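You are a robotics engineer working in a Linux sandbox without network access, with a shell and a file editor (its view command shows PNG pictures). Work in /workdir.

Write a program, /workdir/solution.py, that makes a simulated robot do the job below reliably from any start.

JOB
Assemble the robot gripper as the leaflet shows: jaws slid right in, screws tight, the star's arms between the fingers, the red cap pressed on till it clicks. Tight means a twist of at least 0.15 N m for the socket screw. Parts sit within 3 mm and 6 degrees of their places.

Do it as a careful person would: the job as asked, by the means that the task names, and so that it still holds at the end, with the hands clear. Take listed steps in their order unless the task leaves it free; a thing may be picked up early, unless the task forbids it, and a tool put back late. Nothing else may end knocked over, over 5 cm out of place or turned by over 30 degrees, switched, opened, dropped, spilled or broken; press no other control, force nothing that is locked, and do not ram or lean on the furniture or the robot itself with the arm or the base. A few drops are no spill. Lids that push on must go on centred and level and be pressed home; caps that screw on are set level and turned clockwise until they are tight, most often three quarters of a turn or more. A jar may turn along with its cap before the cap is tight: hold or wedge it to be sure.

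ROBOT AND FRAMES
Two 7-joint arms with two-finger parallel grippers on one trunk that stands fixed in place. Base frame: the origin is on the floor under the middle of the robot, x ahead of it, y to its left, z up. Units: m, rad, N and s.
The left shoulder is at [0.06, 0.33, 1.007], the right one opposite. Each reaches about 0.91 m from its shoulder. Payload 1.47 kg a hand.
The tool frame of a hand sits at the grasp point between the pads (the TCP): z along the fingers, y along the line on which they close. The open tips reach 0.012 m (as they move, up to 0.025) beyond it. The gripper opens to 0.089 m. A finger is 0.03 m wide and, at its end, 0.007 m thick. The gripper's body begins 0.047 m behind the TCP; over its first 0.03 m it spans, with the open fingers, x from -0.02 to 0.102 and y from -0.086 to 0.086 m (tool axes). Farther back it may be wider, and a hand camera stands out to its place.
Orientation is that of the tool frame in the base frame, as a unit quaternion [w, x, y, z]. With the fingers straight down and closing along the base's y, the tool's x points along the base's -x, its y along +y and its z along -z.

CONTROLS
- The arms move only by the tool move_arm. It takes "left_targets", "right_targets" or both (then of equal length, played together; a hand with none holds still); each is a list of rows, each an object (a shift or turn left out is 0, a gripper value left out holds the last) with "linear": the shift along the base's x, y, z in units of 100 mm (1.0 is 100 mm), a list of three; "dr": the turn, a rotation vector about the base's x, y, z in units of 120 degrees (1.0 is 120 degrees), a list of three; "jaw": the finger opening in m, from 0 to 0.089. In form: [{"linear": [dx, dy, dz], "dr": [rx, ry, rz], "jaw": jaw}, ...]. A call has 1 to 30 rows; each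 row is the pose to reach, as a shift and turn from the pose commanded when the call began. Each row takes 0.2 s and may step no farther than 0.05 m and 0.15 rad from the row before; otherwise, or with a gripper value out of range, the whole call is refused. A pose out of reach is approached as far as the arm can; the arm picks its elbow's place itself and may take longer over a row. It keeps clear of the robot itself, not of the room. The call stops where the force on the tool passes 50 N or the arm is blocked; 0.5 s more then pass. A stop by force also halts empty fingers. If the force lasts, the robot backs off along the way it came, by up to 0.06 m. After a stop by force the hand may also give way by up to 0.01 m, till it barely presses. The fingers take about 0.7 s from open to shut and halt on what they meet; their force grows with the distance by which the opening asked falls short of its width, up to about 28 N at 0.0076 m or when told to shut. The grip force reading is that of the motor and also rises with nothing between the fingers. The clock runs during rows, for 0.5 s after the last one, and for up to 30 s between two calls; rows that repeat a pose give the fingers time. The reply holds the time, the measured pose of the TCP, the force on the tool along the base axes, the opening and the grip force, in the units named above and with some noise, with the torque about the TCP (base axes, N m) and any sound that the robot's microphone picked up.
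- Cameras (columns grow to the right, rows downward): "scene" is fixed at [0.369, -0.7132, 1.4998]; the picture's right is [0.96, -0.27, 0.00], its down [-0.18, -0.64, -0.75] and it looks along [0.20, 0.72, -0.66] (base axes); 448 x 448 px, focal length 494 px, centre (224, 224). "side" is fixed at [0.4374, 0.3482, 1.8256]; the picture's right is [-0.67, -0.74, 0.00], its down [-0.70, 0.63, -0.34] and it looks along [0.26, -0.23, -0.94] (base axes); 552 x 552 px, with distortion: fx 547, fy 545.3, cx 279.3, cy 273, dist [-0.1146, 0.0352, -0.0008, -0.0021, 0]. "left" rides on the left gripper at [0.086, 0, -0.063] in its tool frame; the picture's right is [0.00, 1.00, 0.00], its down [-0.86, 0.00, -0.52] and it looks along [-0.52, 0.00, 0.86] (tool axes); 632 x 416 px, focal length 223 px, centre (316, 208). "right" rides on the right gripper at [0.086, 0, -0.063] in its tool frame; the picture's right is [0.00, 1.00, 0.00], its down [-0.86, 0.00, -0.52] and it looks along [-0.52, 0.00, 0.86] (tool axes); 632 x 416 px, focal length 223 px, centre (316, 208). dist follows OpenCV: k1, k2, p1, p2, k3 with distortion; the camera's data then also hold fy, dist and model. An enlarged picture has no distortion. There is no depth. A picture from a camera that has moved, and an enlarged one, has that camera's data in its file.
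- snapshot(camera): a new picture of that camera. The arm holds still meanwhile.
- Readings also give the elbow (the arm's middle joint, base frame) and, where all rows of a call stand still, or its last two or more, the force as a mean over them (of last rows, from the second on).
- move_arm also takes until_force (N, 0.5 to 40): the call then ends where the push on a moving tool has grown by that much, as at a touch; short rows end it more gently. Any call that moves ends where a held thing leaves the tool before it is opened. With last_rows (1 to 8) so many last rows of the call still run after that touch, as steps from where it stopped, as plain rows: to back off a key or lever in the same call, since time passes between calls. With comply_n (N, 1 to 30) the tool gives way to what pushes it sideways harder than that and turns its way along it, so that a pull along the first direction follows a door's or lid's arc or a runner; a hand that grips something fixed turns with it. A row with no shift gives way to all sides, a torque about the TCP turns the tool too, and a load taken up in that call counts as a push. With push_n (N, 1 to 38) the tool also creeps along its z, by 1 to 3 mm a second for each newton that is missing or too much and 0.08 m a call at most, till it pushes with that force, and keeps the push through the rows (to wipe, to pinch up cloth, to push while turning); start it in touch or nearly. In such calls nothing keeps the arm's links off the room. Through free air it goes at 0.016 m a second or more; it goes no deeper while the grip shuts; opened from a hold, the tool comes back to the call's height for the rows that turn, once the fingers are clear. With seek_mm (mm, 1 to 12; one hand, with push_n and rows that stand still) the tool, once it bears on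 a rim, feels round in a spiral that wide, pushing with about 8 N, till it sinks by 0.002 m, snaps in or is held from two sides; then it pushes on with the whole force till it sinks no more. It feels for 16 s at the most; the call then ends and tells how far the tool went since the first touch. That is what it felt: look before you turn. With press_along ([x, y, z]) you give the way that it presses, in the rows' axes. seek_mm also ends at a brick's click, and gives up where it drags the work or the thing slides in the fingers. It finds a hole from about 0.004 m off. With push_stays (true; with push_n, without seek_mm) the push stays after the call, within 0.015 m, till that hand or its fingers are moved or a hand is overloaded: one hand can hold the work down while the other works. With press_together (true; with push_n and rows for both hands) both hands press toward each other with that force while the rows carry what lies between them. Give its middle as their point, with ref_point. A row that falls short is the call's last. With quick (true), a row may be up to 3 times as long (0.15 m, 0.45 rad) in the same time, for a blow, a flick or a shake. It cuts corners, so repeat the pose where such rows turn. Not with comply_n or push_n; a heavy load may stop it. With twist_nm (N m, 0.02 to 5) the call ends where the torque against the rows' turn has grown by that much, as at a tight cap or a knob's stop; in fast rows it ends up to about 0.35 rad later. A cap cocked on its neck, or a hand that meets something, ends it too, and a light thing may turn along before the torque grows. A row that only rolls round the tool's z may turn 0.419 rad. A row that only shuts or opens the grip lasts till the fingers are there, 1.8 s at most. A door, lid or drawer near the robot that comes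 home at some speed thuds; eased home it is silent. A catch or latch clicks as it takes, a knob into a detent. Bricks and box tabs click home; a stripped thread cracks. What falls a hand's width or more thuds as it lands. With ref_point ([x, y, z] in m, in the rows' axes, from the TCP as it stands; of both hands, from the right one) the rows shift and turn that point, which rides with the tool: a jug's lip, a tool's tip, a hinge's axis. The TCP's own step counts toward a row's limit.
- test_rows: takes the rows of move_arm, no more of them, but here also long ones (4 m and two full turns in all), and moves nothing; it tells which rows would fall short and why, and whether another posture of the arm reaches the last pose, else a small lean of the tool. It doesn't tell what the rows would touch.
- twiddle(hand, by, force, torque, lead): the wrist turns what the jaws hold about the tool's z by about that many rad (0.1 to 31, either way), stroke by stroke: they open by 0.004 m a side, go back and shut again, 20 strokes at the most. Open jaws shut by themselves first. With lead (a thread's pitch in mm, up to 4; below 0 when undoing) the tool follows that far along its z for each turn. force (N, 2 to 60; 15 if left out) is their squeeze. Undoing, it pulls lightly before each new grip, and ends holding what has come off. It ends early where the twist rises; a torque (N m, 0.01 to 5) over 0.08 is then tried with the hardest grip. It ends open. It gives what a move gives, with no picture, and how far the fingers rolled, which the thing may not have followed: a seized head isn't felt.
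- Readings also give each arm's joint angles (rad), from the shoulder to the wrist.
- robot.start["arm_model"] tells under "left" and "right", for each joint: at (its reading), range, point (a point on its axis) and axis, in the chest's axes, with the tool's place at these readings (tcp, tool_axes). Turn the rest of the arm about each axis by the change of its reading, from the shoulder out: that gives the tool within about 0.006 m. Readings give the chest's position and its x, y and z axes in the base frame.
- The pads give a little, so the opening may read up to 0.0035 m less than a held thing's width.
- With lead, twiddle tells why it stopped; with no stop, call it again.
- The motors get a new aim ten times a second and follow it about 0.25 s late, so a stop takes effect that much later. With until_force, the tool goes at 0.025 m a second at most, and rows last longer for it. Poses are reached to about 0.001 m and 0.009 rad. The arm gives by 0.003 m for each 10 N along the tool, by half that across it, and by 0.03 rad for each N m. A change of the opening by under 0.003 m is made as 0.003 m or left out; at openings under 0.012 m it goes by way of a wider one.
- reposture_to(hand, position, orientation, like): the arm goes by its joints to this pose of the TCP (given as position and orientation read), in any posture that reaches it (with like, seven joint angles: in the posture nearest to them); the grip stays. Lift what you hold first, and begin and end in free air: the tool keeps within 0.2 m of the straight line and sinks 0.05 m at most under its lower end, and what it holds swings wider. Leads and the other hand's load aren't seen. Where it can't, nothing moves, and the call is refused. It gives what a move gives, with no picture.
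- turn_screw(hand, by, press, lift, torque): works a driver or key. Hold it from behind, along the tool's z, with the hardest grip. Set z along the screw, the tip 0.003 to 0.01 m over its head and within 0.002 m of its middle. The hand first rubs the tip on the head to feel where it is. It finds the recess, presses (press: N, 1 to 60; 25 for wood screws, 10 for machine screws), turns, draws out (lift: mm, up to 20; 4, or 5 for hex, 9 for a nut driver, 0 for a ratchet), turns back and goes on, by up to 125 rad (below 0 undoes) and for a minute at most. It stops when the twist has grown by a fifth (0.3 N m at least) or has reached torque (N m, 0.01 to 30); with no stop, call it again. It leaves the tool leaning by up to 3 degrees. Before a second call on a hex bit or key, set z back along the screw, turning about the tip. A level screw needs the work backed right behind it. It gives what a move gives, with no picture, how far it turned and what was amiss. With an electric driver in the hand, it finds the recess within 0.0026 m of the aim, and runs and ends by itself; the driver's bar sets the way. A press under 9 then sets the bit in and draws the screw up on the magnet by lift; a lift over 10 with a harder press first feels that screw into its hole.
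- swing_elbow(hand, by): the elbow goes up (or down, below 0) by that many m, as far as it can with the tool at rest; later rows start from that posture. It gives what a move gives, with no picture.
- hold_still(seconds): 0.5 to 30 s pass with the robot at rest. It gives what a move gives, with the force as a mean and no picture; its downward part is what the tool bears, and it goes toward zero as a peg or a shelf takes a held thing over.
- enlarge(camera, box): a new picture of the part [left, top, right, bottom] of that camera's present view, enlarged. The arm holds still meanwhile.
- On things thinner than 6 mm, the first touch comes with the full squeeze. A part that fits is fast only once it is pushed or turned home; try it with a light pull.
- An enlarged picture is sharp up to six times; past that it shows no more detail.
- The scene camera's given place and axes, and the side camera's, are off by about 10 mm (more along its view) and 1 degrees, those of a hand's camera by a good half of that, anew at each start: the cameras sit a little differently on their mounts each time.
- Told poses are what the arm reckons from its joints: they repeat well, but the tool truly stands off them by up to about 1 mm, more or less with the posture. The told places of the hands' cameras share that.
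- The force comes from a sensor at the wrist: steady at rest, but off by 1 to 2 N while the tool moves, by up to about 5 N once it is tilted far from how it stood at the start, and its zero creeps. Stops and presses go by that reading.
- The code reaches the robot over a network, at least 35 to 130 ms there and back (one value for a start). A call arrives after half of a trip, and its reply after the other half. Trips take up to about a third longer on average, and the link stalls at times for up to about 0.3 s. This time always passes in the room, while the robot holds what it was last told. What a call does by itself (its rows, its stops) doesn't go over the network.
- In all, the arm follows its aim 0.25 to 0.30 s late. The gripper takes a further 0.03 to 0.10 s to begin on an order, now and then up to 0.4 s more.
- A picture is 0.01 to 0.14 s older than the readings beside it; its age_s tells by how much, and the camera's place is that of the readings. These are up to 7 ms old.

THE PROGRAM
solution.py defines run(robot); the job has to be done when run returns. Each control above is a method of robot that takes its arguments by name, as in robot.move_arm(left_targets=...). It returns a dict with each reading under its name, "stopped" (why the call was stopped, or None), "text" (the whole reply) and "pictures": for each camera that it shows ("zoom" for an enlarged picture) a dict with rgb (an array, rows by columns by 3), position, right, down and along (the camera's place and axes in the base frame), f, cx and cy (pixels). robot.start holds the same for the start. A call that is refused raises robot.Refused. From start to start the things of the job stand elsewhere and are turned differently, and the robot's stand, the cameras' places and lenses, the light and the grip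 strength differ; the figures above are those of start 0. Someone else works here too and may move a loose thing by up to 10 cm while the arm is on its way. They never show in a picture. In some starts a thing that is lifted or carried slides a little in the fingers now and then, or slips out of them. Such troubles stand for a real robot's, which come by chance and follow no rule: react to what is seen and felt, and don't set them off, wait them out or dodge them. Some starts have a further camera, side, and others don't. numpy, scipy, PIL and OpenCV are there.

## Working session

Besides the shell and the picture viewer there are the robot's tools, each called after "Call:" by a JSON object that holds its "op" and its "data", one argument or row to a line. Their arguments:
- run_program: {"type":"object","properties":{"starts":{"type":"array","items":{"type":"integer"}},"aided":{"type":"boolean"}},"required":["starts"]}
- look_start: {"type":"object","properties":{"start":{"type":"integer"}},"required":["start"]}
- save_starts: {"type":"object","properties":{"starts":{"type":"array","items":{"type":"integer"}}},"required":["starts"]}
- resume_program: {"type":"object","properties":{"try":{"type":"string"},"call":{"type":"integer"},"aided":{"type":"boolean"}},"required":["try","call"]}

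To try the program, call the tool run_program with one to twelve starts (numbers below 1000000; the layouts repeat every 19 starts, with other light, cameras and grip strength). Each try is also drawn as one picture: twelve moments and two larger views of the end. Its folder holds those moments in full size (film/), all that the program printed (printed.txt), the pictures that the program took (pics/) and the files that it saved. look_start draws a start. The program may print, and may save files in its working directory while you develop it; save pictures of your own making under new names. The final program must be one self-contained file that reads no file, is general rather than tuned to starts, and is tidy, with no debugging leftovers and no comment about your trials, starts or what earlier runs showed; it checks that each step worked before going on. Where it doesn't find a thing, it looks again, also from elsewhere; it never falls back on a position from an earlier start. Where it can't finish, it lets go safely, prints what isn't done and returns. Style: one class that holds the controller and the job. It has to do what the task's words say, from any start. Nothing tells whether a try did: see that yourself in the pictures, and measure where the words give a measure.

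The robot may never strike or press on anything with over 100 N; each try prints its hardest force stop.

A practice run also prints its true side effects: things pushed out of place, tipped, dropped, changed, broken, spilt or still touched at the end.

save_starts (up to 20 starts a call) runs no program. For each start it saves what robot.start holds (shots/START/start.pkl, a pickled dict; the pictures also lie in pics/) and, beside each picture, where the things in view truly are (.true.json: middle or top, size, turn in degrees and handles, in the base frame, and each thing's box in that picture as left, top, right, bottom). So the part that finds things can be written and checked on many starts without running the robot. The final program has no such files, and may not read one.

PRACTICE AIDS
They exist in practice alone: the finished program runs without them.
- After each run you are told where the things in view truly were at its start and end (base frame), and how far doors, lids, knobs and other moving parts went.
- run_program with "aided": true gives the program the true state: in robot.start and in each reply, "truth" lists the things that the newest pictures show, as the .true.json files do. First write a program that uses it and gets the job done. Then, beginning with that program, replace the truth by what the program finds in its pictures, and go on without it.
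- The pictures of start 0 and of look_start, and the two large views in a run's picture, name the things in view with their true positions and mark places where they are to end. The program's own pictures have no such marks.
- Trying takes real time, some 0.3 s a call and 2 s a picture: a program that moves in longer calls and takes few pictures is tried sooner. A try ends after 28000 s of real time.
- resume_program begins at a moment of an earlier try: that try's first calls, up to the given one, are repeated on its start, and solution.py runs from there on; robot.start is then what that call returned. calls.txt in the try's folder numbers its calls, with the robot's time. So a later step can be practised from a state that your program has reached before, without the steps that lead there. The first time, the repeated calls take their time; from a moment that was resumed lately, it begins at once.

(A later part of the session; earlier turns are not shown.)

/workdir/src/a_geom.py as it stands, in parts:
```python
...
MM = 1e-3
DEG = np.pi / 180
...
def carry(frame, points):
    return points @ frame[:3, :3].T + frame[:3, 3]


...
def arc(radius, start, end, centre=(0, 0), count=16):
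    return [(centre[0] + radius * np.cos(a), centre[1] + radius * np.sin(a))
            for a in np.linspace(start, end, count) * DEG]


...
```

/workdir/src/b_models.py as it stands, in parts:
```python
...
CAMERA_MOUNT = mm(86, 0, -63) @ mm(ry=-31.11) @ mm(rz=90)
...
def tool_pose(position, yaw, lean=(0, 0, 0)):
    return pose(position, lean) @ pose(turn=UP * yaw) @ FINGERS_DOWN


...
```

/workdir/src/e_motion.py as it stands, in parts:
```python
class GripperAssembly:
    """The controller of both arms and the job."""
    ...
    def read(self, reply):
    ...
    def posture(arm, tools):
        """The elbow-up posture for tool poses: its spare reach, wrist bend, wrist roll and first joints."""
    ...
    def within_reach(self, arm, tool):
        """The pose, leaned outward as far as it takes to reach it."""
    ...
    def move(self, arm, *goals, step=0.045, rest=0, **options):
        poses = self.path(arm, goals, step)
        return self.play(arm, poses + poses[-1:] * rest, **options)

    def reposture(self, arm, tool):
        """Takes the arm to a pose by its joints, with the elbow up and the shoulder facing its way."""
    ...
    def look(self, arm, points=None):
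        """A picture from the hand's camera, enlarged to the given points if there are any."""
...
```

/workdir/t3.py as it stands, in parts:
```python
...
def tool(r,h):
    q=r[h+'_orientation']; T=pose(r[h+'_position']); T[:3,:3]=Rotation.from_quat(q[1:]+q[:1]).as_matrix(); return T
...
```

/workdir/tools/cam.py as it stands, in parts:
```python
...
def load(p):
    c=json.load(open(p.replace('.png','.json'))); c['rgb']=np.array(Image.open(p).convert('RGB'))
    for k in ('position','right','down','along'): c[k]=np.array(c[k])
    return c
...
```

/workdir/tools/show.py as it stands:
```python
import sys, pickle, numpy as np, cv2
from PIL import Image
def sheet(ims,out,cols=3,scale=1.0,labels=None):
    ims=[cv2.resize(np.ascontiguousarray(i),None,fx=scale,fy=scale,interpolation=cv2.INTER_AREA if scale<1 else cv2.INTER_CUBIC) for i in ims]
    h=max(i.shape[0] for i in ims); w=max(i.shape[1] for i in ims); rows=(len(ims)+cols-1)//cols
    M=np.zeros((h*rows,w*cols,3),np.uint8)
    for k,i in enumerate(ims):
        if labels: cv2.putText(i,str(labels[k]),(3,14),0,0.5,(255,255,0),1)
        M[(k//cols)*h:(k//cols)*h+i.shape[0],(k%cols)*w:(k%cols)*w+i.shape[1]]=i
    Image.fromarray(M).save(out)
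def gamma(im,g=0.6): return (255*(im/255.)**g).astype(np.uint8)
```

View /workdir/start0/pics/000_scene.png

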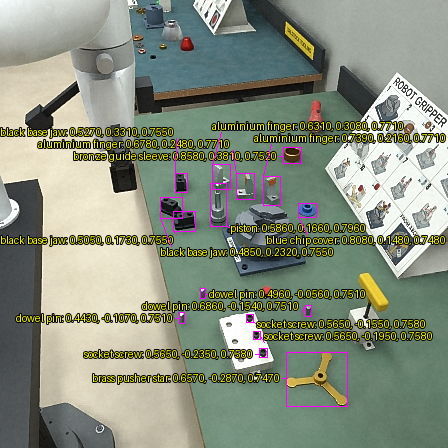

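```bash
cd /workdir && cat > t5.py <<'E'
exec(open('tools/meas.py').read())
d=pickle.load(open('runs/007_start4/log.pkl','rb'))
L=d['log']
sheet([l['pic']['rgb'] for l in L if l['tag'] in('lookout','wide')][:12],'v/a.png',3,1.0,[l['hand']+l['tag'] for l in L if l['tag'] in('lookout','wide')])
print(d['truth'][:2])
E
python3 t5.py; cat runs/007_start4/out.txt
```

```text
[{'name': 'bronze guide sleeve', 'centre': [0.757, 0.412, 0.752], 'size': [0.047, 0.047, 0.024], 'yaw': -26.0, 'tilt': 0, 'foot_top_z': [0.74, 0.764]}, {'name': 'piston', 'centre': [0.831, 0.175, 0.796], 'size': [0.038, 0.038, 0.111], 'yaw': -164.0, 'tilt': 0, 'foot_top_z': [0.74, 0.851]}]
[ 0.236  0.258 -0.044  1.45   0.014  1.433  0.194] 4.5
left None [0.62 0.22 1.06] [ 0.2  0.5 -0.9] [ 0.227  0.333 -0.045  1.347  0.017  1.461  0.182] [-0.194  1.464  0.194  0.07 ] 5.5
[ 0.175  0.26   0.033  1.447 -0.01   1.436  0.208] 9.9
right None [ 0.62 -0.22  1.06] [-0.6 -1.2 -0.5] [ 0.166  0.33   0.031  1.353 -0.007  1.457  0.197] [ 0.194  1.463 -0.194  0.07 ] 11.0
left None [0.45 0.5  1.05] [ 0.135 -0.057  0.489] [-0.066 -0.195 -0.307  1.998 -0.066  1.325 -0.354] [ 0.411  1.326 -0.411  0.195] 15.1
right None [ 0.45 -0.5   1.05] [-0.595  0.507  0.394] [-0.138 -0.194 -0.248  2.004 -0.051  1.325 -0.368] [-0.411  1.326  0.411  0.195] 17.7
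left None [0.63 0.43 0.97] [-0.665  1.043  0.589] [-0.065  0.368 -0.133  1.553  0.052  1.222 -2.642] [ 0.174  1.221 -2.615  0.104] 23.1
left None [0.63 0.22 0.97] [-0.285 -0.775 -0.8  ] [ 0.127  0.377  0.082  1.545 -0.033  1.218 -2.827] [-0.191  1.224 -2.851  0.102] 25.1
left None [0.69 0.05 0.93] [-0.695  0.175 -0.868] [ 0.365  0.92   0.131  0.78  -0.105  1.447 -2.587] [-0.418  1.439 -2.623  0.012] 27.0
left None [0.7  0.05 0.93] [0.726 0.011 1.265] [ 0.438  0.932 -0.058  0.763  0.047  1.415 -1.241] [-0.413  1.398 -1.229  0.013] 30.1
left None [0.71 0.05 0.93] [-0.277 -0.117  0.233] [ 0.541  0.934 -0.309  0.794  0.25   1.367  0.077] [-0.407  1.357  0.165  0.013] 33.2
left None [0.71 0.07 0.93] [ 0.423 -0.08  -0.438] [ 0.567  0.974 -0.473  0.749  0.396  1.443  1.408] [-0.381  1.408  1.539  0.011] 36.4
left None [0.76 0.22 0.97] [ 0.485  0.318 -0.094] [ 0.279  0.911 -0.309  0.726  0.253  1.422  0.073] [-0.156  1.406  0.154  0.009] 39.1
left None [0.77 0.43 0.97] [-0.647  0.535 -0.133] [ 0.021  0.918 -0.401  0.742  0.33   1.389 -0.091] [0.14  1.357 0.019 0.01 ] 41.1
left None [0.45 0.5  1.05] [ 0.06  -0.162  0.337] [ 0.152 -0.215 -0.506  1.998 -0.099  1.33  -0.318] [ 0.411  1.326 -0.411  0.195] 43.8
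right None [ 0.63 -0.33  0.97] [0.105 0.207 0.294] [ 0.016  0.335 -0.017  1.602  0.     1.204 -2.44 ] [-0.     1.207  2.442  0.112] 48.4
right None [ 0.63 -0.12  0.97] [ 0.429 -0.429 -0.278] [ 0.253  0.487  0.133  1.382 -0.065  1.281 -2.651] [0.353 1.273 2.689 0.078] 50.2
right None [0.69 0.05 0.93] [-0.148  0.005 -0.415] [ 0.471  0.93   0.162  0.819 -0.14   1.218 -2.454] [0.543 1.237 2.499 0.012] 52.9
right None [0.7  0.05 0.93] [-0.119 -0.103  1.02 ] [ 0.548  0.948 -0.031  0.785  0.031  1.203 -1.117] [0.536 1.193 1.106 0.013] 56.9
right None [0.71 0.05 0.93] [ 0.523 -0.162 -0.749] [ 0.653  0.962 -0.286  0.805  0.258  1.155  0.201] [ 0.529  1.149 -0.287  0.013] 60.0
right None [0.71 0.03 0.93] [-0.647 -0.124 -0.212] [ 0.702  0.97  -0.461  0.81   0.41   1.22   1.517] [ 0.506  1.184 -1.664  0.014] 63.1
right None [ 0.76 -0.12  0.97] [0.428 0.088 0.292] [ 0.424  0.873 -0.297  0.831  0.246  1.253  0.201] [ 0.291  1.243 -0.29   0.015] 65.8
right None [ 0.77 -0.33  0.97] [-0.765 -0.775 -1.51 ] [ 0.145  0.911 -0.363  0.745  0.297  1.415  0.056] [-0.     1.416 -0.158  0.008] 67.7
right None [ 0.45 -0.5   1.05] [0.196 1.163 1.112] [ 0.225 -0.227 -0.569  2.004 -0.127  1.328 -0.304] [-0.411  1.326  0.411  0.195] 70.5
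```

View /workdir/v/a.png

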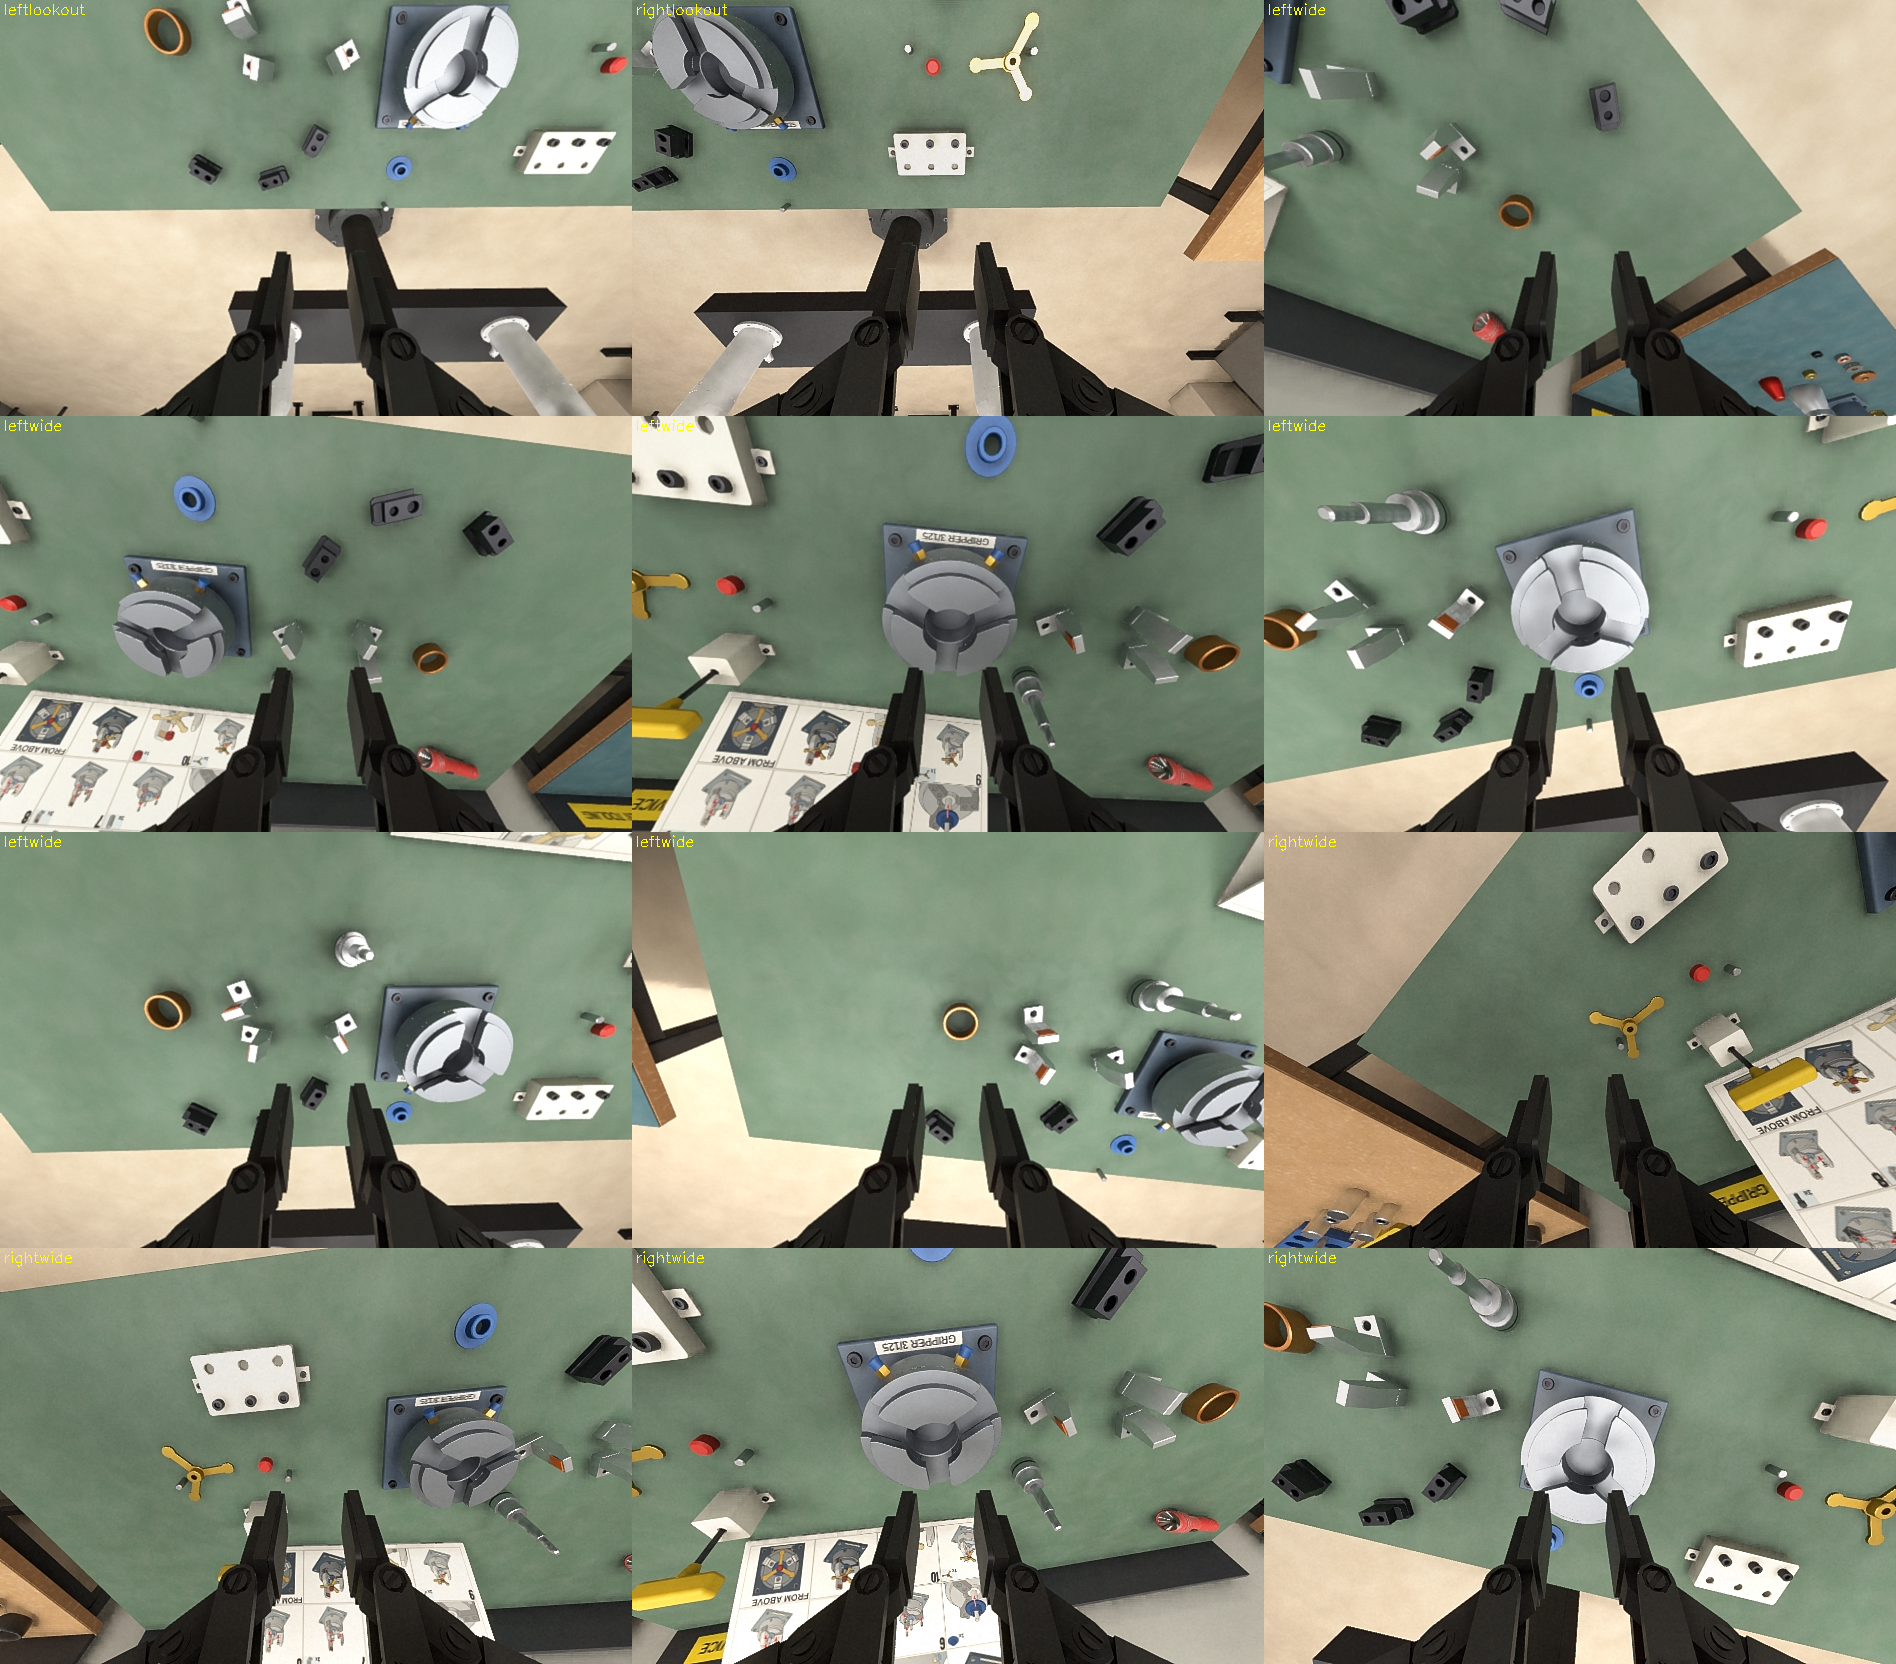

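```bash
cd /workdir && cat > dev_collect.py <<'E'

import pickle,time
np.set_printoptions(precision=3,suppress=True,linewidth=200)
def run(robot):
    j=GripperAssembly(robot); log=[]
    sc=np.array([t['centre'] for t in robot.start['truth'] if 'screw' in t['name']]).mean(0)
    B=np.array([round((sc[0]+0.085)/0.05)*0.05+0.01,round((sc[1]+0.245)/0.05)*0.05,0.74])
    def pic(arm,tag,pts=None):
        v=j.look(arm,pts); log.append(dict(hand=arm.name,tag=tag,opening=arm.opening,pic=dict(rgb=v.rgb,position=v.told[:3,3],right=v.told[:3,0],down=v.told[:3,1],along=v.told[:3,2],f=v.f,cx=v.centre[0]+.5,cy=v.centre[1]+.5),told=arm.told,joints=arm.joints))
    out=open('out.txt','w')
    def go(arm,T,**kw):
        T=j.within_reach(arm,T); s=j.move(arm,T,rest=1,**kw); p=j.posture(arm,T)
        print(arm.name,s,T[:3,3],(arm.tool[:3,3]-T[:3,3])/MM,arm.joints,np.array([p.bearing,p.bend,p.roll,p.spare]),j.reply['clock'],time.time(),file=out)
    for arm in j.arms.values():
        try: j.reposture(arm,tool_pose((0.42,0.48*arm.side,1.06),np.pi,(0,-15*DEG,0))); print(arm.joints,j.reply['clock'],file=out)
        except robot.Refused as e: print('refused',e,file=out)
    for arm in j.arms.values():
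        s=arm.side
        for x,y in ((0.42,0.48),(0.56,0.54),(0.70,0.45),(0.56,0.3),(0.40,0.16),(0.55,0.06),(0.70,0.16)):
            go(arm,tool_pose((x,y*s,1.06),np.pi,(0,-15*DEG,0)),jaw=0.03)
            pic(arm,'wide',carry(arm.tool@CAMERA_MOUNT,np.array([[-0.92,-0.92,1],[0.92,0.27,1]])))
        for x,y,yaw in ((0,0.02,4.3),(0,0,2.9),(-0.01,0,1.5),(-0.02,0,0.1)):
            go(arm,tool_pose(B+(x,y*s,0.19),yaw*s))
            pic(arm,'body',B+np.array([[x,y,z] for x,y in arc(0.07,0,360) for z in (0.04,0.085)]))
        go(arm,tool_pose((0.42,0.48*arm.side,1.06),np.pi,(0,-15*DEG,0)))
        pic(arm,'tips',carry(arm.tool,np.array([[15,25,28],[-15,-25,-22],[15,-35,-25],[15,35,-25]])*MM))
    pickle.dump(dict(B=B,log=log,truth=robot.start['truth']),open('log.pkl','wb'))
E
cat src/a_geom.py src/b_models.py src/c_fit.py src/e_motion.py dev_collect.py > solution.py
```

```text
(no output)
```

Call:
{"op": "run_program", "data": {
  "starts": [40,60,80,100,120,140,182,202],
  "aided": true
}}

```text
start 40: the program ran to its end; ended at 68 s after 52 calls; force stops 0; side effects: none; picture: runs/008_start40/film.png
truly, at the start (base frame, m): bronze guide sleeve middle [0.761, -0.008, 0.752], turned -80.0 degrees; piston middle [0.725, -0.15, 0.796], turned -150.0 degrees; blue chip cover middle [0.623, -0.223, 0.748], turned 100.0 degrees; black base jaw middle [0.472, -0.011, 0.755], turned 3.0 degrees; dowel pin middle [0.417, -0.347, 0.751], turned 140.0 degrees; aluminium finger middle [0.695, 0.08, 0.771], turned -23.0 degrees; black base jaw middle [0.453, 0.062, 0.755], turned 157.0 degrees; dowel pin middle [0.405, -0.158, 0.751], turned -172.0 degrees; aluminium finger middle [0.598, 0.085, 0.771], turned 129.0 degrees; black base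 jaw middle [0.434, 0.161, 0.755], turned -128.0 degrees; dowel pin middle [0.591, -0.54, 0.751], turned 119.0 degrees; aluminium finger middle [0.69, 0.191, 0.771], turned -89.0 degrees; brass pusher star middle [0.609, -0.451, 0.747], turned -98.0 degrees; socket screw middle [0.533, -0.303, 0.756], turned 48.0 degrees; socket screw middle [0.515, -0.345, 0.758], turned -90.0 degrees; socket screw middle [0.515, -0.385, 0.758], turned -90.0 degrees
truly, at the end (base frame, m): bronze guide sleeve middle [0.761, -0.008, 0.752], turned -80.0 degrees; piston middle [0.725, -0.15, 0.796], turned -150.0 degrees; blue chip cover middle [0.623, -0.223, 0.748], turned 100.0 degrees; black base jaw middle [0.472, -0.011, 0.755], turned 3.0 degrees; dowel pin middle [0.417, -0.347, 0.751], turned 140.0 degrees; aluminium finger middle [0.695, 0.08, 0.771], turned -23.0 degrees; black base jaw middle [0.453, 0.062, 0.755], turned 157.0 degrees; dowel pin middle [0.405, -0.158, 0.751], turned -172.0 degrees; aluminium finger middle [0.598, 0.085, 0.771], turned 129.0 degrees; black base jaw middle [0.434, 0.161, 0.755], turned -128.0 degrees; dowel pin middle [0.591, -0.54, 0.751], turned 119.0 degrees; aluminium finger middle [0.69, 0.191, 0.771], turned -89.0 degrees; brass pusher star middle [0.609, -0.451, 0.747], turned -98.0 degrees; socket screw middle [0.533, -0.303, 0.756], turned 48.0 degrees; socket screw middle [0.515, -0.345, 0.758], turned -90.0 degrees; socket screw middle [0.515, -0.385, 0.758], turned -90.0 degrees

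start 60: the program ran to its end; ended at 67 s after 52 calls; force stops 0; side effects: none; picture: runs/008_start60/film.png
truly, at the start (base frame, m): bronze guide sleeve middle [0.394, 0.439, 0.752], turned -46.0 degrees; piston middle [0.675, 0.042, 0.796], turned 99.0 degrees; blue chip cover middle [0.356, 0.081, 0.748], turned 110.0 degrees; black base jaw middle [0.369, 0.156, 0.755], turned -156.0 degrees; dowel pin middle [0.389, -0.339, 0.745], turned 2.0 degrees; aluminium finger middle [0.618, 0.148, 0.771], turned -164.0 degrees; black base jaw middle [0.395, 0.223, 0.755], turned 118.0 degrees; dowel pin middle [0.529, -0.265, 0.751], turned -93.0 degrees; aluminium finger middle [0.593, 0.256, 0.771], turned 141.0 degrees; black base jaw middle [0.37, 0.306, 0.755], turned -119.0 degrees; dowel pin middle [0.375, 0.02, 0.751], turned -103.0 degrees; aluminium finger middle [0.484, 0.336, 0.771], turned -132.0 degrees; brass pusher star middle [0.49, -0.358, 0.747], turned -94.0 degrees; socket screw middle [0.415, -0.205, 0.758], turned -90.0 degrees; socket screw middle [0.415, -0.245, 0.758], turned -90.0 degrees; socket screw middle [0.415, -0.285, 0.758], turned -90.0 degrees
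truly, at the end (base frame, m): bronze guide sleeve middle [0.394, 0.439, 0.752], turned -46.0 degrees; piston middle [0.675, 0.042, 0.796], turned 99.0 degrees; blue chip cover middle [0.356, 0.081, 0.748], turned 110.0 degrees; black base jaw middle [0.369, 0.156, 0.755], turned -156.0 degrees; dowel pin middle [0.389, -0.339, 0.745], turned 2.0 degrees; aluminium finger middle [0.618, 0.148, 0.771], turned -164.0 degrees; black base jaw middle [0.395, 0.223, 0.755], turned 118.0 degrees; dowel pin middle [0.529, -0.265, 0.751], turned -93.0 degrees; aluminium finger middle [0.593, 0.256, 0.771], turned 141.0 degrees; black base jaw middle [0.37, 0.306, 0.755], turned -119.0 degrees; dowel pin middle [0.375, 0.02, 0.751], turned -103.0 degrees; aluminium finger middle [0.484, 0.336, 0.771], turned -132.0 degrees; brass pusher star middle [0.49, -0.358, 0.747], turned -94.0 degrees; socket screw middle [0.415, -0.205, 0.758], turned -90.0 degrees; socket screw middle [0.415, -0.245, 0.758], turned -90.0 degrees; socket screw middle [0.415, -0.285, 0.758], turned -90.0 degrees

start 80: the program ran to its end; ended at 72 s after 52 calls; force stops 0; side effects: none; picture: runs/008_start80/film.png
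truly, at the start (base frame, m): bronze guide sleeve middle [0.757, 0.412, 0.752], turned -26.0 degrees; piston middle [0.831, 0.175, 0.796], turned -164.0 degrees; blue chip cover middle [0.565, 0.072, 0.748], turned 90.0 degrees; black base jaw middle [0.615, 0.222, 0.755], turned -30.0 degrees; dowel pin middle [0.736, -0.339, 0.751], turned -102.0 degrees; aluminium finger middle [0.73, 0.183, 0.771], turned 121.0 degrees; black base jaw middle [0.552, 0.295, 0.755], turned 107.0 degrees; dowel pin middle [0.739, -0.171, 0.751], turned -67.0 degrees; aluminium finger middle [0.773, 0.313, 0.771], turned -162.0 degrees; black base jaw middle [0.57, 0.415, 0.755], turned -126.0 degrees; dowel pin middle [0.492, 0.089, 0.751], turned 72.0 degrees; aluminium finger middle [0.718, 0.301, 0.771], turned -105.0 degrees; brass pusher star middle [0.714, -0.321, 0.747], turned -56.0 degrees; socket screw middle [0.615, -0.155, 0.758], turned -90.0 degrees; socket screw middle [0.615, -0.195, 0.758], turned -90.0 degrees; socket screw middle [0.615, -0.235, 0.758], turned -90.0 degrees
truly, at the end (base frame, m): bronze guide sleeve middle [0.757, 0.412, 0.752], turned -26.0 degrees; piston middle [0.831, 0.175, 0.796], turned -164.0 degrees; blue chip cover middle [0.565, 0.072, 0.748], turned 90.0 degrees; black base jaw middle [0.615, 0.222, 0.755], turned -30.0 degrees; dowel pin middle [0.736, -0.339, 0.751], turned -102.0 degrees; aluminium finger middle [0.73, 0.183, 0.771], turned 121.0 degrees; black base jaw middle [0.552, 0.295, 0.755], turned 107.0 degrees; dowel pin middle [0.739, -0.171, 0.751], turned -67.0 degrees; aluminium finger middle [0.773, 0.313, 0.771], turned -162.0 degrees; black base jaw middle [0.57, 0.415, 0.755], turned -126.0 degrees;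 dowel pin middle [0.492, 0.089, 0.751], turned 72.0 degrees; aluminium finger middle [0.718, 0.301, 0.771], turned -105.0 degrees; brass pusher star middle [0.714, -0.321, 0.747], turned -56.0 degrees; socket screw middle [0.615, -0.155, 0.758], turned -90.0 degrees; socket screw middle [0.615, -0.195, 0.758], turned -90.0 degrees; socket screw middle [0.615, -0.235, 0.758], turned -90.0 degrees

start 100: the program ran to its end; ended at 69 s after 52 calls; force stops 0; side effects: none; picture: runs/008_start100/film.png
truly, at the start (base frame, m): bronze guide sleeve middle [0.589, 0.022, 0.752], turned -10.0 degrees; piston middle [0.562, 0.166, 0.796], turned 78.0 degrees; blue chip cover middle [0.555, -0.188, 0.748], turned 154.0 degrees; black base jaw middle [0.375, 0.152, 0.755], turned 133.0 degrees; dowel pin middle [0.42, -0.339, 0.751], turned 56.0 degrees; aluminium finger middle [0.467, 0.194, 0.771], turned 23.0 degrees; black base jaw middle [0.315, 0.273, 0.755], turned 41.0 degrees; dowel pin middle [0.536, -0.376, 0.751], turned -71.0 degrees; aluminium finger middle [0.514, 0.25, 0.771], turned 99.0 degrees; black base jaw middle [0.31, 0.344, 0.755], turned -139.0 degrees; dowel pin middle [0.368, -0.134, 0.751], turned -117.0 degrees; aluminium finger middle [0.483, 0.309, 0.771], turned -95.0 degrees; brass pusher star middle [0.416, -0.382, 0.747], turned -68.0 degrees; socket screw middle [0.365, -0.205, 0.758], turned -90.0 degrees; socket screw middle [0.365, -0.245, 0.758], turned -90.0 degrees; socket screw middle [0.365, -0.285, 0.758], turned -90.0 degrees
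truly, at the end (base frame, m): bronze guide sleeve middle [0.589, 0.022, 0.752], turned -10.0 degrees; piston middle [0.562, 0.166, 0.796], turned 78.0 degrees; blue chip cover middle [0.555, -0.188, 0.748], turned 154.0 degrees; black base jaw middle [0.375, 0.152, 0.755], turned 133.0 degrees; dowel pin middle [0.42, -0.339, 0.751], turned 56.0 degrees; aluminium finger middle [0.467, 0.194, 0.771], turned 23.0 degrees; black base jaw middle [0.315, 0.273, 0.755], turned 41.0 degrees; dowel pin middle [0.536, -0.376, 0.751], turned -71.0 degrees; aluminium finger middle [0.514, 0.25, 0.771], turned 99.0 degrees; black base jaw middle [0.31, 0.344, 0.755], turned -139.0 degrees; dowel pin middle [0.368, -0.134, 0.751], turned -117.0 degrees; aluminium finger middle [0.483, 0.309, 0.771], turned -95.0 degrees; brass pusher star middle [0.416, -0.382, 0.747], turned -68.0 degrees; socket screw middle [0.365, -0.205, 0.758], turned -90.0 degrees; socket screw middle [0.365, -0.245, 0.758], turned -90.0 degrees; socket screw middle [0.365, -0.285, 0.758], turned -90.0 degrees

start 120: the program ran to its end; ended at 68 s after 52 calls; force stops 0; side effects: none; picture: runs/008_start120/film.png
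truly, at the start (base frame, m): bronze guide sleeve middle [0.741, 0.011, 0.752], turned -46.0 degrees; piston middle [0.47, -0.053, 0.796], turned 119.0 degrees; blue chip cover middle [0.733, -0.196, 0.748], turned -39.0 degrees; black base jaw middle [0.44, 0.087, 0.755], turned -10.0 degrees; dowel pin middle [0.394, -0.09, 0.751], turned 57.0 degrees; aluminium finger middle [0.683, 0.09, 0.771], turned 15.0 degrees; black base jaw middle [0.514, 0.087, 0.755], turned 120.0 degrees; dowel pin middle [0.491, -0.116, 0.751], turned 173.0 degrees; aluminium finger middle [0.586, 0.114, 0.771], turned 136.0 degrees; black base jaw middle [0.538, 0.229, 0.755], turned -92.0 degrees; dowel pin middle [0.692, -0.507, 0.751], turned 92.0 degrees; aluminium finger middle [0.688, 0.204, 0.771], turned -108.0 degrees; brass pusher star middle [0.602, -0.475, 0.747], turned -92.0 degrees; socket screw middle [0.521, -0.262, 0.745], turned 170.0 degrees; socket screw middle [0.515, -0.345, 0.758], turned -90.0 degrees; socket screw middle [0.515, -0.385, 0.758], turned -90.0 degrees
truly, at the end (base frame, m): bronze guide sleeve middle [0.741, 0.011, 0.752], turned -46.0 degrees; piston middle [0.47, -0.053, 0.796], turned 119.0 degrees; blue chip cover middle [0.733, -0.196, 0.748], turned -39.0 degrees; black base jaw middle [0.44, 0.087, 0.755], turned -10.0 degrees; dowel pin middle [0.394, -0.09, 0.751], turned 57.0 degrees; aluminium finger middle [0.683, 0.09, 0.771], turned 15.0 degrees; black base jaw middle [0.514, 0.087, 0.755], turned 120.0 degrees; dowel pin middle [0.491, -0.116, 0.751], turned 173.0 degrees; aluminium finger middle [0.586, 0.114, 0.771], turned 136.0 degrees; black base jaw middle [0.538, 0.229, 0.755], turned -92.0 degrees; dowel pin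 middle [0.692, -0.507, 0.751], turned 92.0 degrees; aluminium finger middle [0.688, 0.204, 0.771], turned -108.0 degrees; brass pusher star middle [0.602, -0.475, 0.747], turned -92.0 degrees; socket screw middle [0.521, -0.262, 0.745], turned 170.0 degrees; socket screw middle [0.515, -0.345, 0.758], turned -90.0 degrees; socket screw middle [0.515, -0.385, 0.758], turned -90.0 degrees

start 140: the program ran to its end; ended at 71 s after 52 calls; force stops 0; side effects: none; picture: runs/008_start140/film.png
truly, at the start (base frame, m): bronze guide sleeve middle [0.581, -0.009, 0.752], turned 73.0 degrees; piston middle [0.828, 0.218, 0.796], turned 16.0 degrees; blue chip cover middle [0.84, 0.051, 0.748], turned -2.0 degrees; black base jaw middle [0.596, 0.126, 0.755], turned -10.0 degrees; dowel pin middle [0.538, -0.309, 0.751], turned -124.0 degrees; aluminium finger middle [0.729, 0.123, 0.771], turned 11.0 degrees; black base jaw middle [0.589, 0.204, 0.755], turned 143.0 degrees; dowel pin middle [0.497, -0.101, 0.751], turned 97.0 degrees; aluminium finger middle [0.746, 0.232, 0.771], turned 100.0 degrees; black base jaw middle [0.626, 0.299, 0.755], turned -105.0 degrees; dowel pin middle [0.76, -0.296, 0.751], turned -64.0 degrees; aluminium finger middle [0.71, 0.339, 0.771], turned -120.0 degrees; brass pusher star middle [0.702, -0.406, 0.747], turned -91.0 degrees; socket screw middle [0.615, -0.255, 0.758], turned -90.0 degrees; socket screw middle [0.615, -0.295, 0.758], turned -90.0 degrees; socket screw middle [0.615, -0.335, 0.758], turned -90.0 degrees
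truly, at the end (base frame, m): bronze guide sleeve middle [0.581, -0.009, 0.752], turned 73.0 degrees; piston middle [0.828, 0.218, 0.796], turned 16.0 degrees; blue chip cover middle [0.84, 0.051, 0.748], turned -2.0 degrees; black base jaw middle [0.596, 0.126, 0.755], turned -10.0 degrees; dowel pin middle [0.538, -0.309, 0.751], turned -124.0 degrees; aluminium finger middle [0.729, 0.123, 0.771], turned 11.0 degrees; black base jaw middle [0.589, 0.204, 0.755], turned 143.0 degrees; dowel pin middle [0.497, -0.101, 0.751], turned 97.0 degrees; aluminium finger middle [0.746, 0.232, 0.771], turned 100.0 degrees; black base jaw middle [0.626, 0.299, 0.755], turned -105.0 degrees; dowel pin middle [0.76, -0.296, 0.751], turned -64.0 degrees; aluminium finger middle [0.71, 0.339, 0.771], turned -120.0 degrees; brass pusher star middle [0.702, -0.406, 0.747], turned -91.0 degrees; socket screw middle [0.615, -0.255, 0.758], turned -90.0 degrees; socket screw middle [0.615, -0.295, 0.758], turned -90.0 degrees; socket screw middle [0.615, -0.335, 0.758], turned -90.0 degrees

start 182: the program ran to its end; ended at 67 s after 52 calls; force stops 0; side effects: none; picture: runs/008_start182/film.png
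truly, at the start (base frame, m): bronze guide sleeve middle [0.59, 0.179, 0.752], turned -99.0 degrees; piston middle [0.54, 0.035, 0.796], turned 142.0 degrees; blue chip cover middle [0.765, 0.163, 0.748], turned -103.0 degrees; black base jaw middle [0.596, 0.243, 0.755], turned -6.0 degrees; dowel pin middle [0.535, -0.089, 0.751], turned -134.0 degrees; aluminium finger middle [0.68, 0.247, 0.771], turned 31.0 degrees; black base jaw middle [0.492, 0.232, 0.755], turned 87.0 degrees; dowel pin middle [0.464, -0.129, 0.751], turned 62.0 degrees; aluminium finger middle [0.766, 0.272, 0.771], turned 84.0 degrees; black base jaw middle [0.527, 0.307, 0.755], turned -107.0 degrees; dowel pin middle [0.759, -0.079, 0.751], turned 153.0 degrees; aluminium finger middle [0.692, 0.429, 0.771], turned -101.0 degrees; brass pusher star middle [0.653, -0.29, 0.747], turned -10.0 degrees; socket screw middle [0.55, -0.135, 0.758], turned -71.0 degrees; socket screw middle [0.565, -0.195, 0.758], turned -90.0 degrees; socket screw middle [0.565, -0.235, 0.758], turned -90.0 degrees
truly, at the end (base frame, m): bronze guide sleeve middle [0.59, 0.179, 0.752], turned -99.0 degrees; piston middle [0.54, 0.035, 0.796], turned 142.0 degrees; blue chip cover middle [0.765, 0.163, 0.748], turned -103.0 degrees; black base jaw middle [0.596, 0.243, 0.755], turned -6.0 degrees; dowel pin middle [0.535, -0.089, 0.751], turned -134.0 degrees; aluminium finger middle [0.68, 0.247, 0.771], turned 31.0 degrees; black base jaw middle [0.492, 0.232, 0.755], turned 87.0 degrees; dowel pin middle [0.464, -0.129, 0.751], turned 62.0 degrees; aluminium finger middle [0.766, 0.272, 0.771], turned 84.0 degrees; black base jaw middle [0.527, 0.307, 0.755], turned -107.0 degrees; dowel pin middle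 [0.759, -0.079, 0.751], turned 153.0 degrees; aluminium finger middle [0.692, 0.429, 0.771], turned -101.0 degrees; brass pusher star middle [0.653, -0.29, 0.747], turned -10.0 degrees; socket screw middle [0.55, -0.135, 0.758], turned -71.0 degrees; socket screw middle [0.565, -0.195, 0.758], turned -90.0 degrees; socket screw middle [0.565, -0.235, 0.758], turned -90.0 degrees

start 202: the program ran to its end; ended at 69 s after 52 calls; force stops 0; side effects: none; picture: runs/008_start202/film.png
truly, at the start (base frame, m): bronze guide sleeve middle [0.744, 0.316, 0.752], turned 122.0 degrees; piston middle [0.699, 0.147, 0.796], turned -111.0 degrees; blue chip cover middle [0.721, 0.008, 0.748], turned 130.0 degrees; black base jaw middle [0.482, 0.055, 0.755], turned 3.0 degrees; dowel pin middle [0.555, 0.052, 0.751], turned -32.0 degrees; aluminium finger middle [0.623, 0.153, 0.771], turned 24.0 degrees; black base jaw middle [0.5, 0.118, 0.755], turned 147.0 degrees; dowel pin middle [0.669, -0.324, 0.751], turned -125.0 degrees; aluminium finger middle [0.645, 0.084, 0.771], turned 148.0 degrees; black base jaw middle [0.537, 0.256, 0.755], turned -85.0 degrees; dowel pin middle [0.622, -0.117, 0.763], turned -81.0 degrees; aluminium finger middle [0.615, 0.28, 0.771], turned 10.0 degrees; brass pusher star middle [0.598, -0.432, 0.747], turned -121.0 degrees; socket screw middle [0.515, -0.255, 0.758], turned -90.0 degrees; socket screw middle [0.515, -0.295, 0.758], turned -90.0 degrees; socket screw middle [0.515, -0.335, 0.758], turned -90.0 degrees
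truly, at the end (base frame, m): bronze guide sleeve middle [0.744, 0.316, 0.752], turned 122.0 degrees; piston middle [0.699, 0.147, 0.796], turned -111.0 degrees; blue chip cover middle [0.721, 0.008, 0.748], turned 130.0 degrees; black base jaw middle [0.482, 0.055, 0.755], turned 3.0 degrees; dowel pin middle [0.555, 0.052, 0.751], turned -32.0 degrees; aluminium finger middle [0.623, 0.153, 0.771], turned 24.0 degrees; black base jaw middle [0.5, 0.118, 0.755], turned 147.0 degrees; dowel pin middle [0.669, -0.324, 0.751], turned -125.0 degrees; aluminium finger middle [0.645, 0.084, 0.771], turned 148.0 degrees; black base jaw middle [0.537, 0.256, 0.755], turned -85.0 degrees; dowel pin middle [0.622, -0.117, 0.763], turned -81.0 degrees; aluminium finger middle [0.615, 0.28, 0.771], turned 10.0 degrees; brass pusher star middle [0.598, -0.432, 0.747], turned -121.0 degrees; socket screw middle [0.515, -0.255, 0.758], turned -90.0 degrees; socket screw middle [0.515, -0.295, 0.758], turned -90.0 degrees; socket screw middle [0.515, -0.335, 0.758], turned -90.0 degrees
```

```bash
cd /workdir; ls runs
```

```text
002_start0
003_start11
003_start2
003_start3
003_start6
003_start8
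003_start9
004_start0
005_start0
006_start0
007_start4
007_start5
008_start100
008_start120
008_start140
008_start182
008_start202
008_start40
008_start60
008_start80
```

```bash
cd /workdir && cat > t5.py <<'E'
exec(open('tools/meas.py').read())
d=pickle.load(open(sys.argv[1]+'/log.pkl','rb'))
L=[l for l in d['log'] if l['tag'] in('wide',)]+[d['log'][-1],d['log'][-2]]
sheet([l['pic']['rgb'] for l in L],'v/a.png',4,0.75,[l['hand']+l['tag'] for l in L])
E
python3 t5.py runs/008_start100; cut -c1-170 runs/008_start100/out.txt | head -15
```

```text
[-0.372 -0.494 -0.068  2.313  0.089  1.087 -0.466] 3.8
[-0.363 -0.497 -0.077  2.316  0.084  1.086 -0.468] 7.0
left None [0.42 0.48 1.06] [-0.3  0.4 -0.3] [-0.374 -0.496 -0.066  2.314  0.086  1.087 -0.461] [ 0.454  1.091 -0.505  0.273] 8.0 1798077216.8713498
left None [0.56 0.54 1.06] [-0.402  0.106  0.9  ] [-0.347  0.017 -0.093  1.824  0.133  1.063 -0.494] [ 0.439  1.063 -0.488  0.156] 9.8 1798077218.6146507
left None [0.7  0.45 1.06] [ 0.85  -0.923 -0.983] [-0.194  0.408 -0.007  1.314  0.059  1.162 -0.218] [ 0.202  1.161 -0.218  0.067] 11.7 1798077219.925536
left None [0.56 0.3  1.06] [-1.253  0.349 -0.04 ] [-0.033 -0.138  0.098  2.002 -0.003  1.014  0.063] [-0.067  1.014  0.076  0.195] 13.7 1798077221.2753227
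left None [0.4  0.16 1.06] [0.438 0.741 0.187] [ 0.124 -0.564  0.33   2.334  0.073  1.103  0.408] [-0.535  1.112  0.592  0.277] 15.6 1798077222.7629652
left None [0.55 0.06 1.06] [ 0.249 -0.448  0.24 ] [ 0.089  0.113  0.497  1.719 -0.22   1.115  0.658] [-0.554  1.096  0.611  0.138] 17.7 1798077224.3134537
left None [0.7  0.16 1.06] [0.424 0.433 0.04 ] [ 0.017  0.487  0.386  1.229 -0.278  1.216  0.4  ] [-0.283  1.193  0.303  0.056] 19.6 1798077225.9957576
left None [0.46 0.02 0.93] [-0.474 -0.481  0.196] [ 0.29   0.171  0.396  1.955 -0.08   1.035  1.878] [-0.659  1.025  1.818  0.187] 22.3 1798077228.0055919
left None [0.46 0.   0.93] [0.74  0.424 0.413] [ 0.154  0.232  0.581  1.901 -0.147  1.051  0.559] [-0.69   1.037  0.448  0.175] 25.4 1798077229.8800747
left None [0.45 0.   0.93] [-0.696 -0.41  -0.437] [ 0.026  0.225  0.73   1.936 -0.176  1.045 -0.81 ] [-0.702  1.029 -0.939  0.182] 28.6 1798077232.0065868
left None [0.44 0.   0.93] [-0.562  0.02   0.128] [-0.171  0.243  0.955  1.963 -0.23   1.049 -2.161] [-0.715  1.022 -2.326  0.189] 31.7 1798077233.820163
left None [0.42 0.48 1.06] [-0.153  0.693 -0.336] [-0.983 -0.557  0.414  2.306  0.401  1.154 -0.724] [ 0.454  1.091 -0.505  0.273] 37.8 1798077237.240694
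right None [ 0.42 -0.48  1.06] [ 0.1  0.  -0.3] [-0.363 -0.499 -0.073  2.316  0.082  1.084 -0.457] [-0.455  1.09   0.505  0.272] 39.0 1798077238.7070198
```

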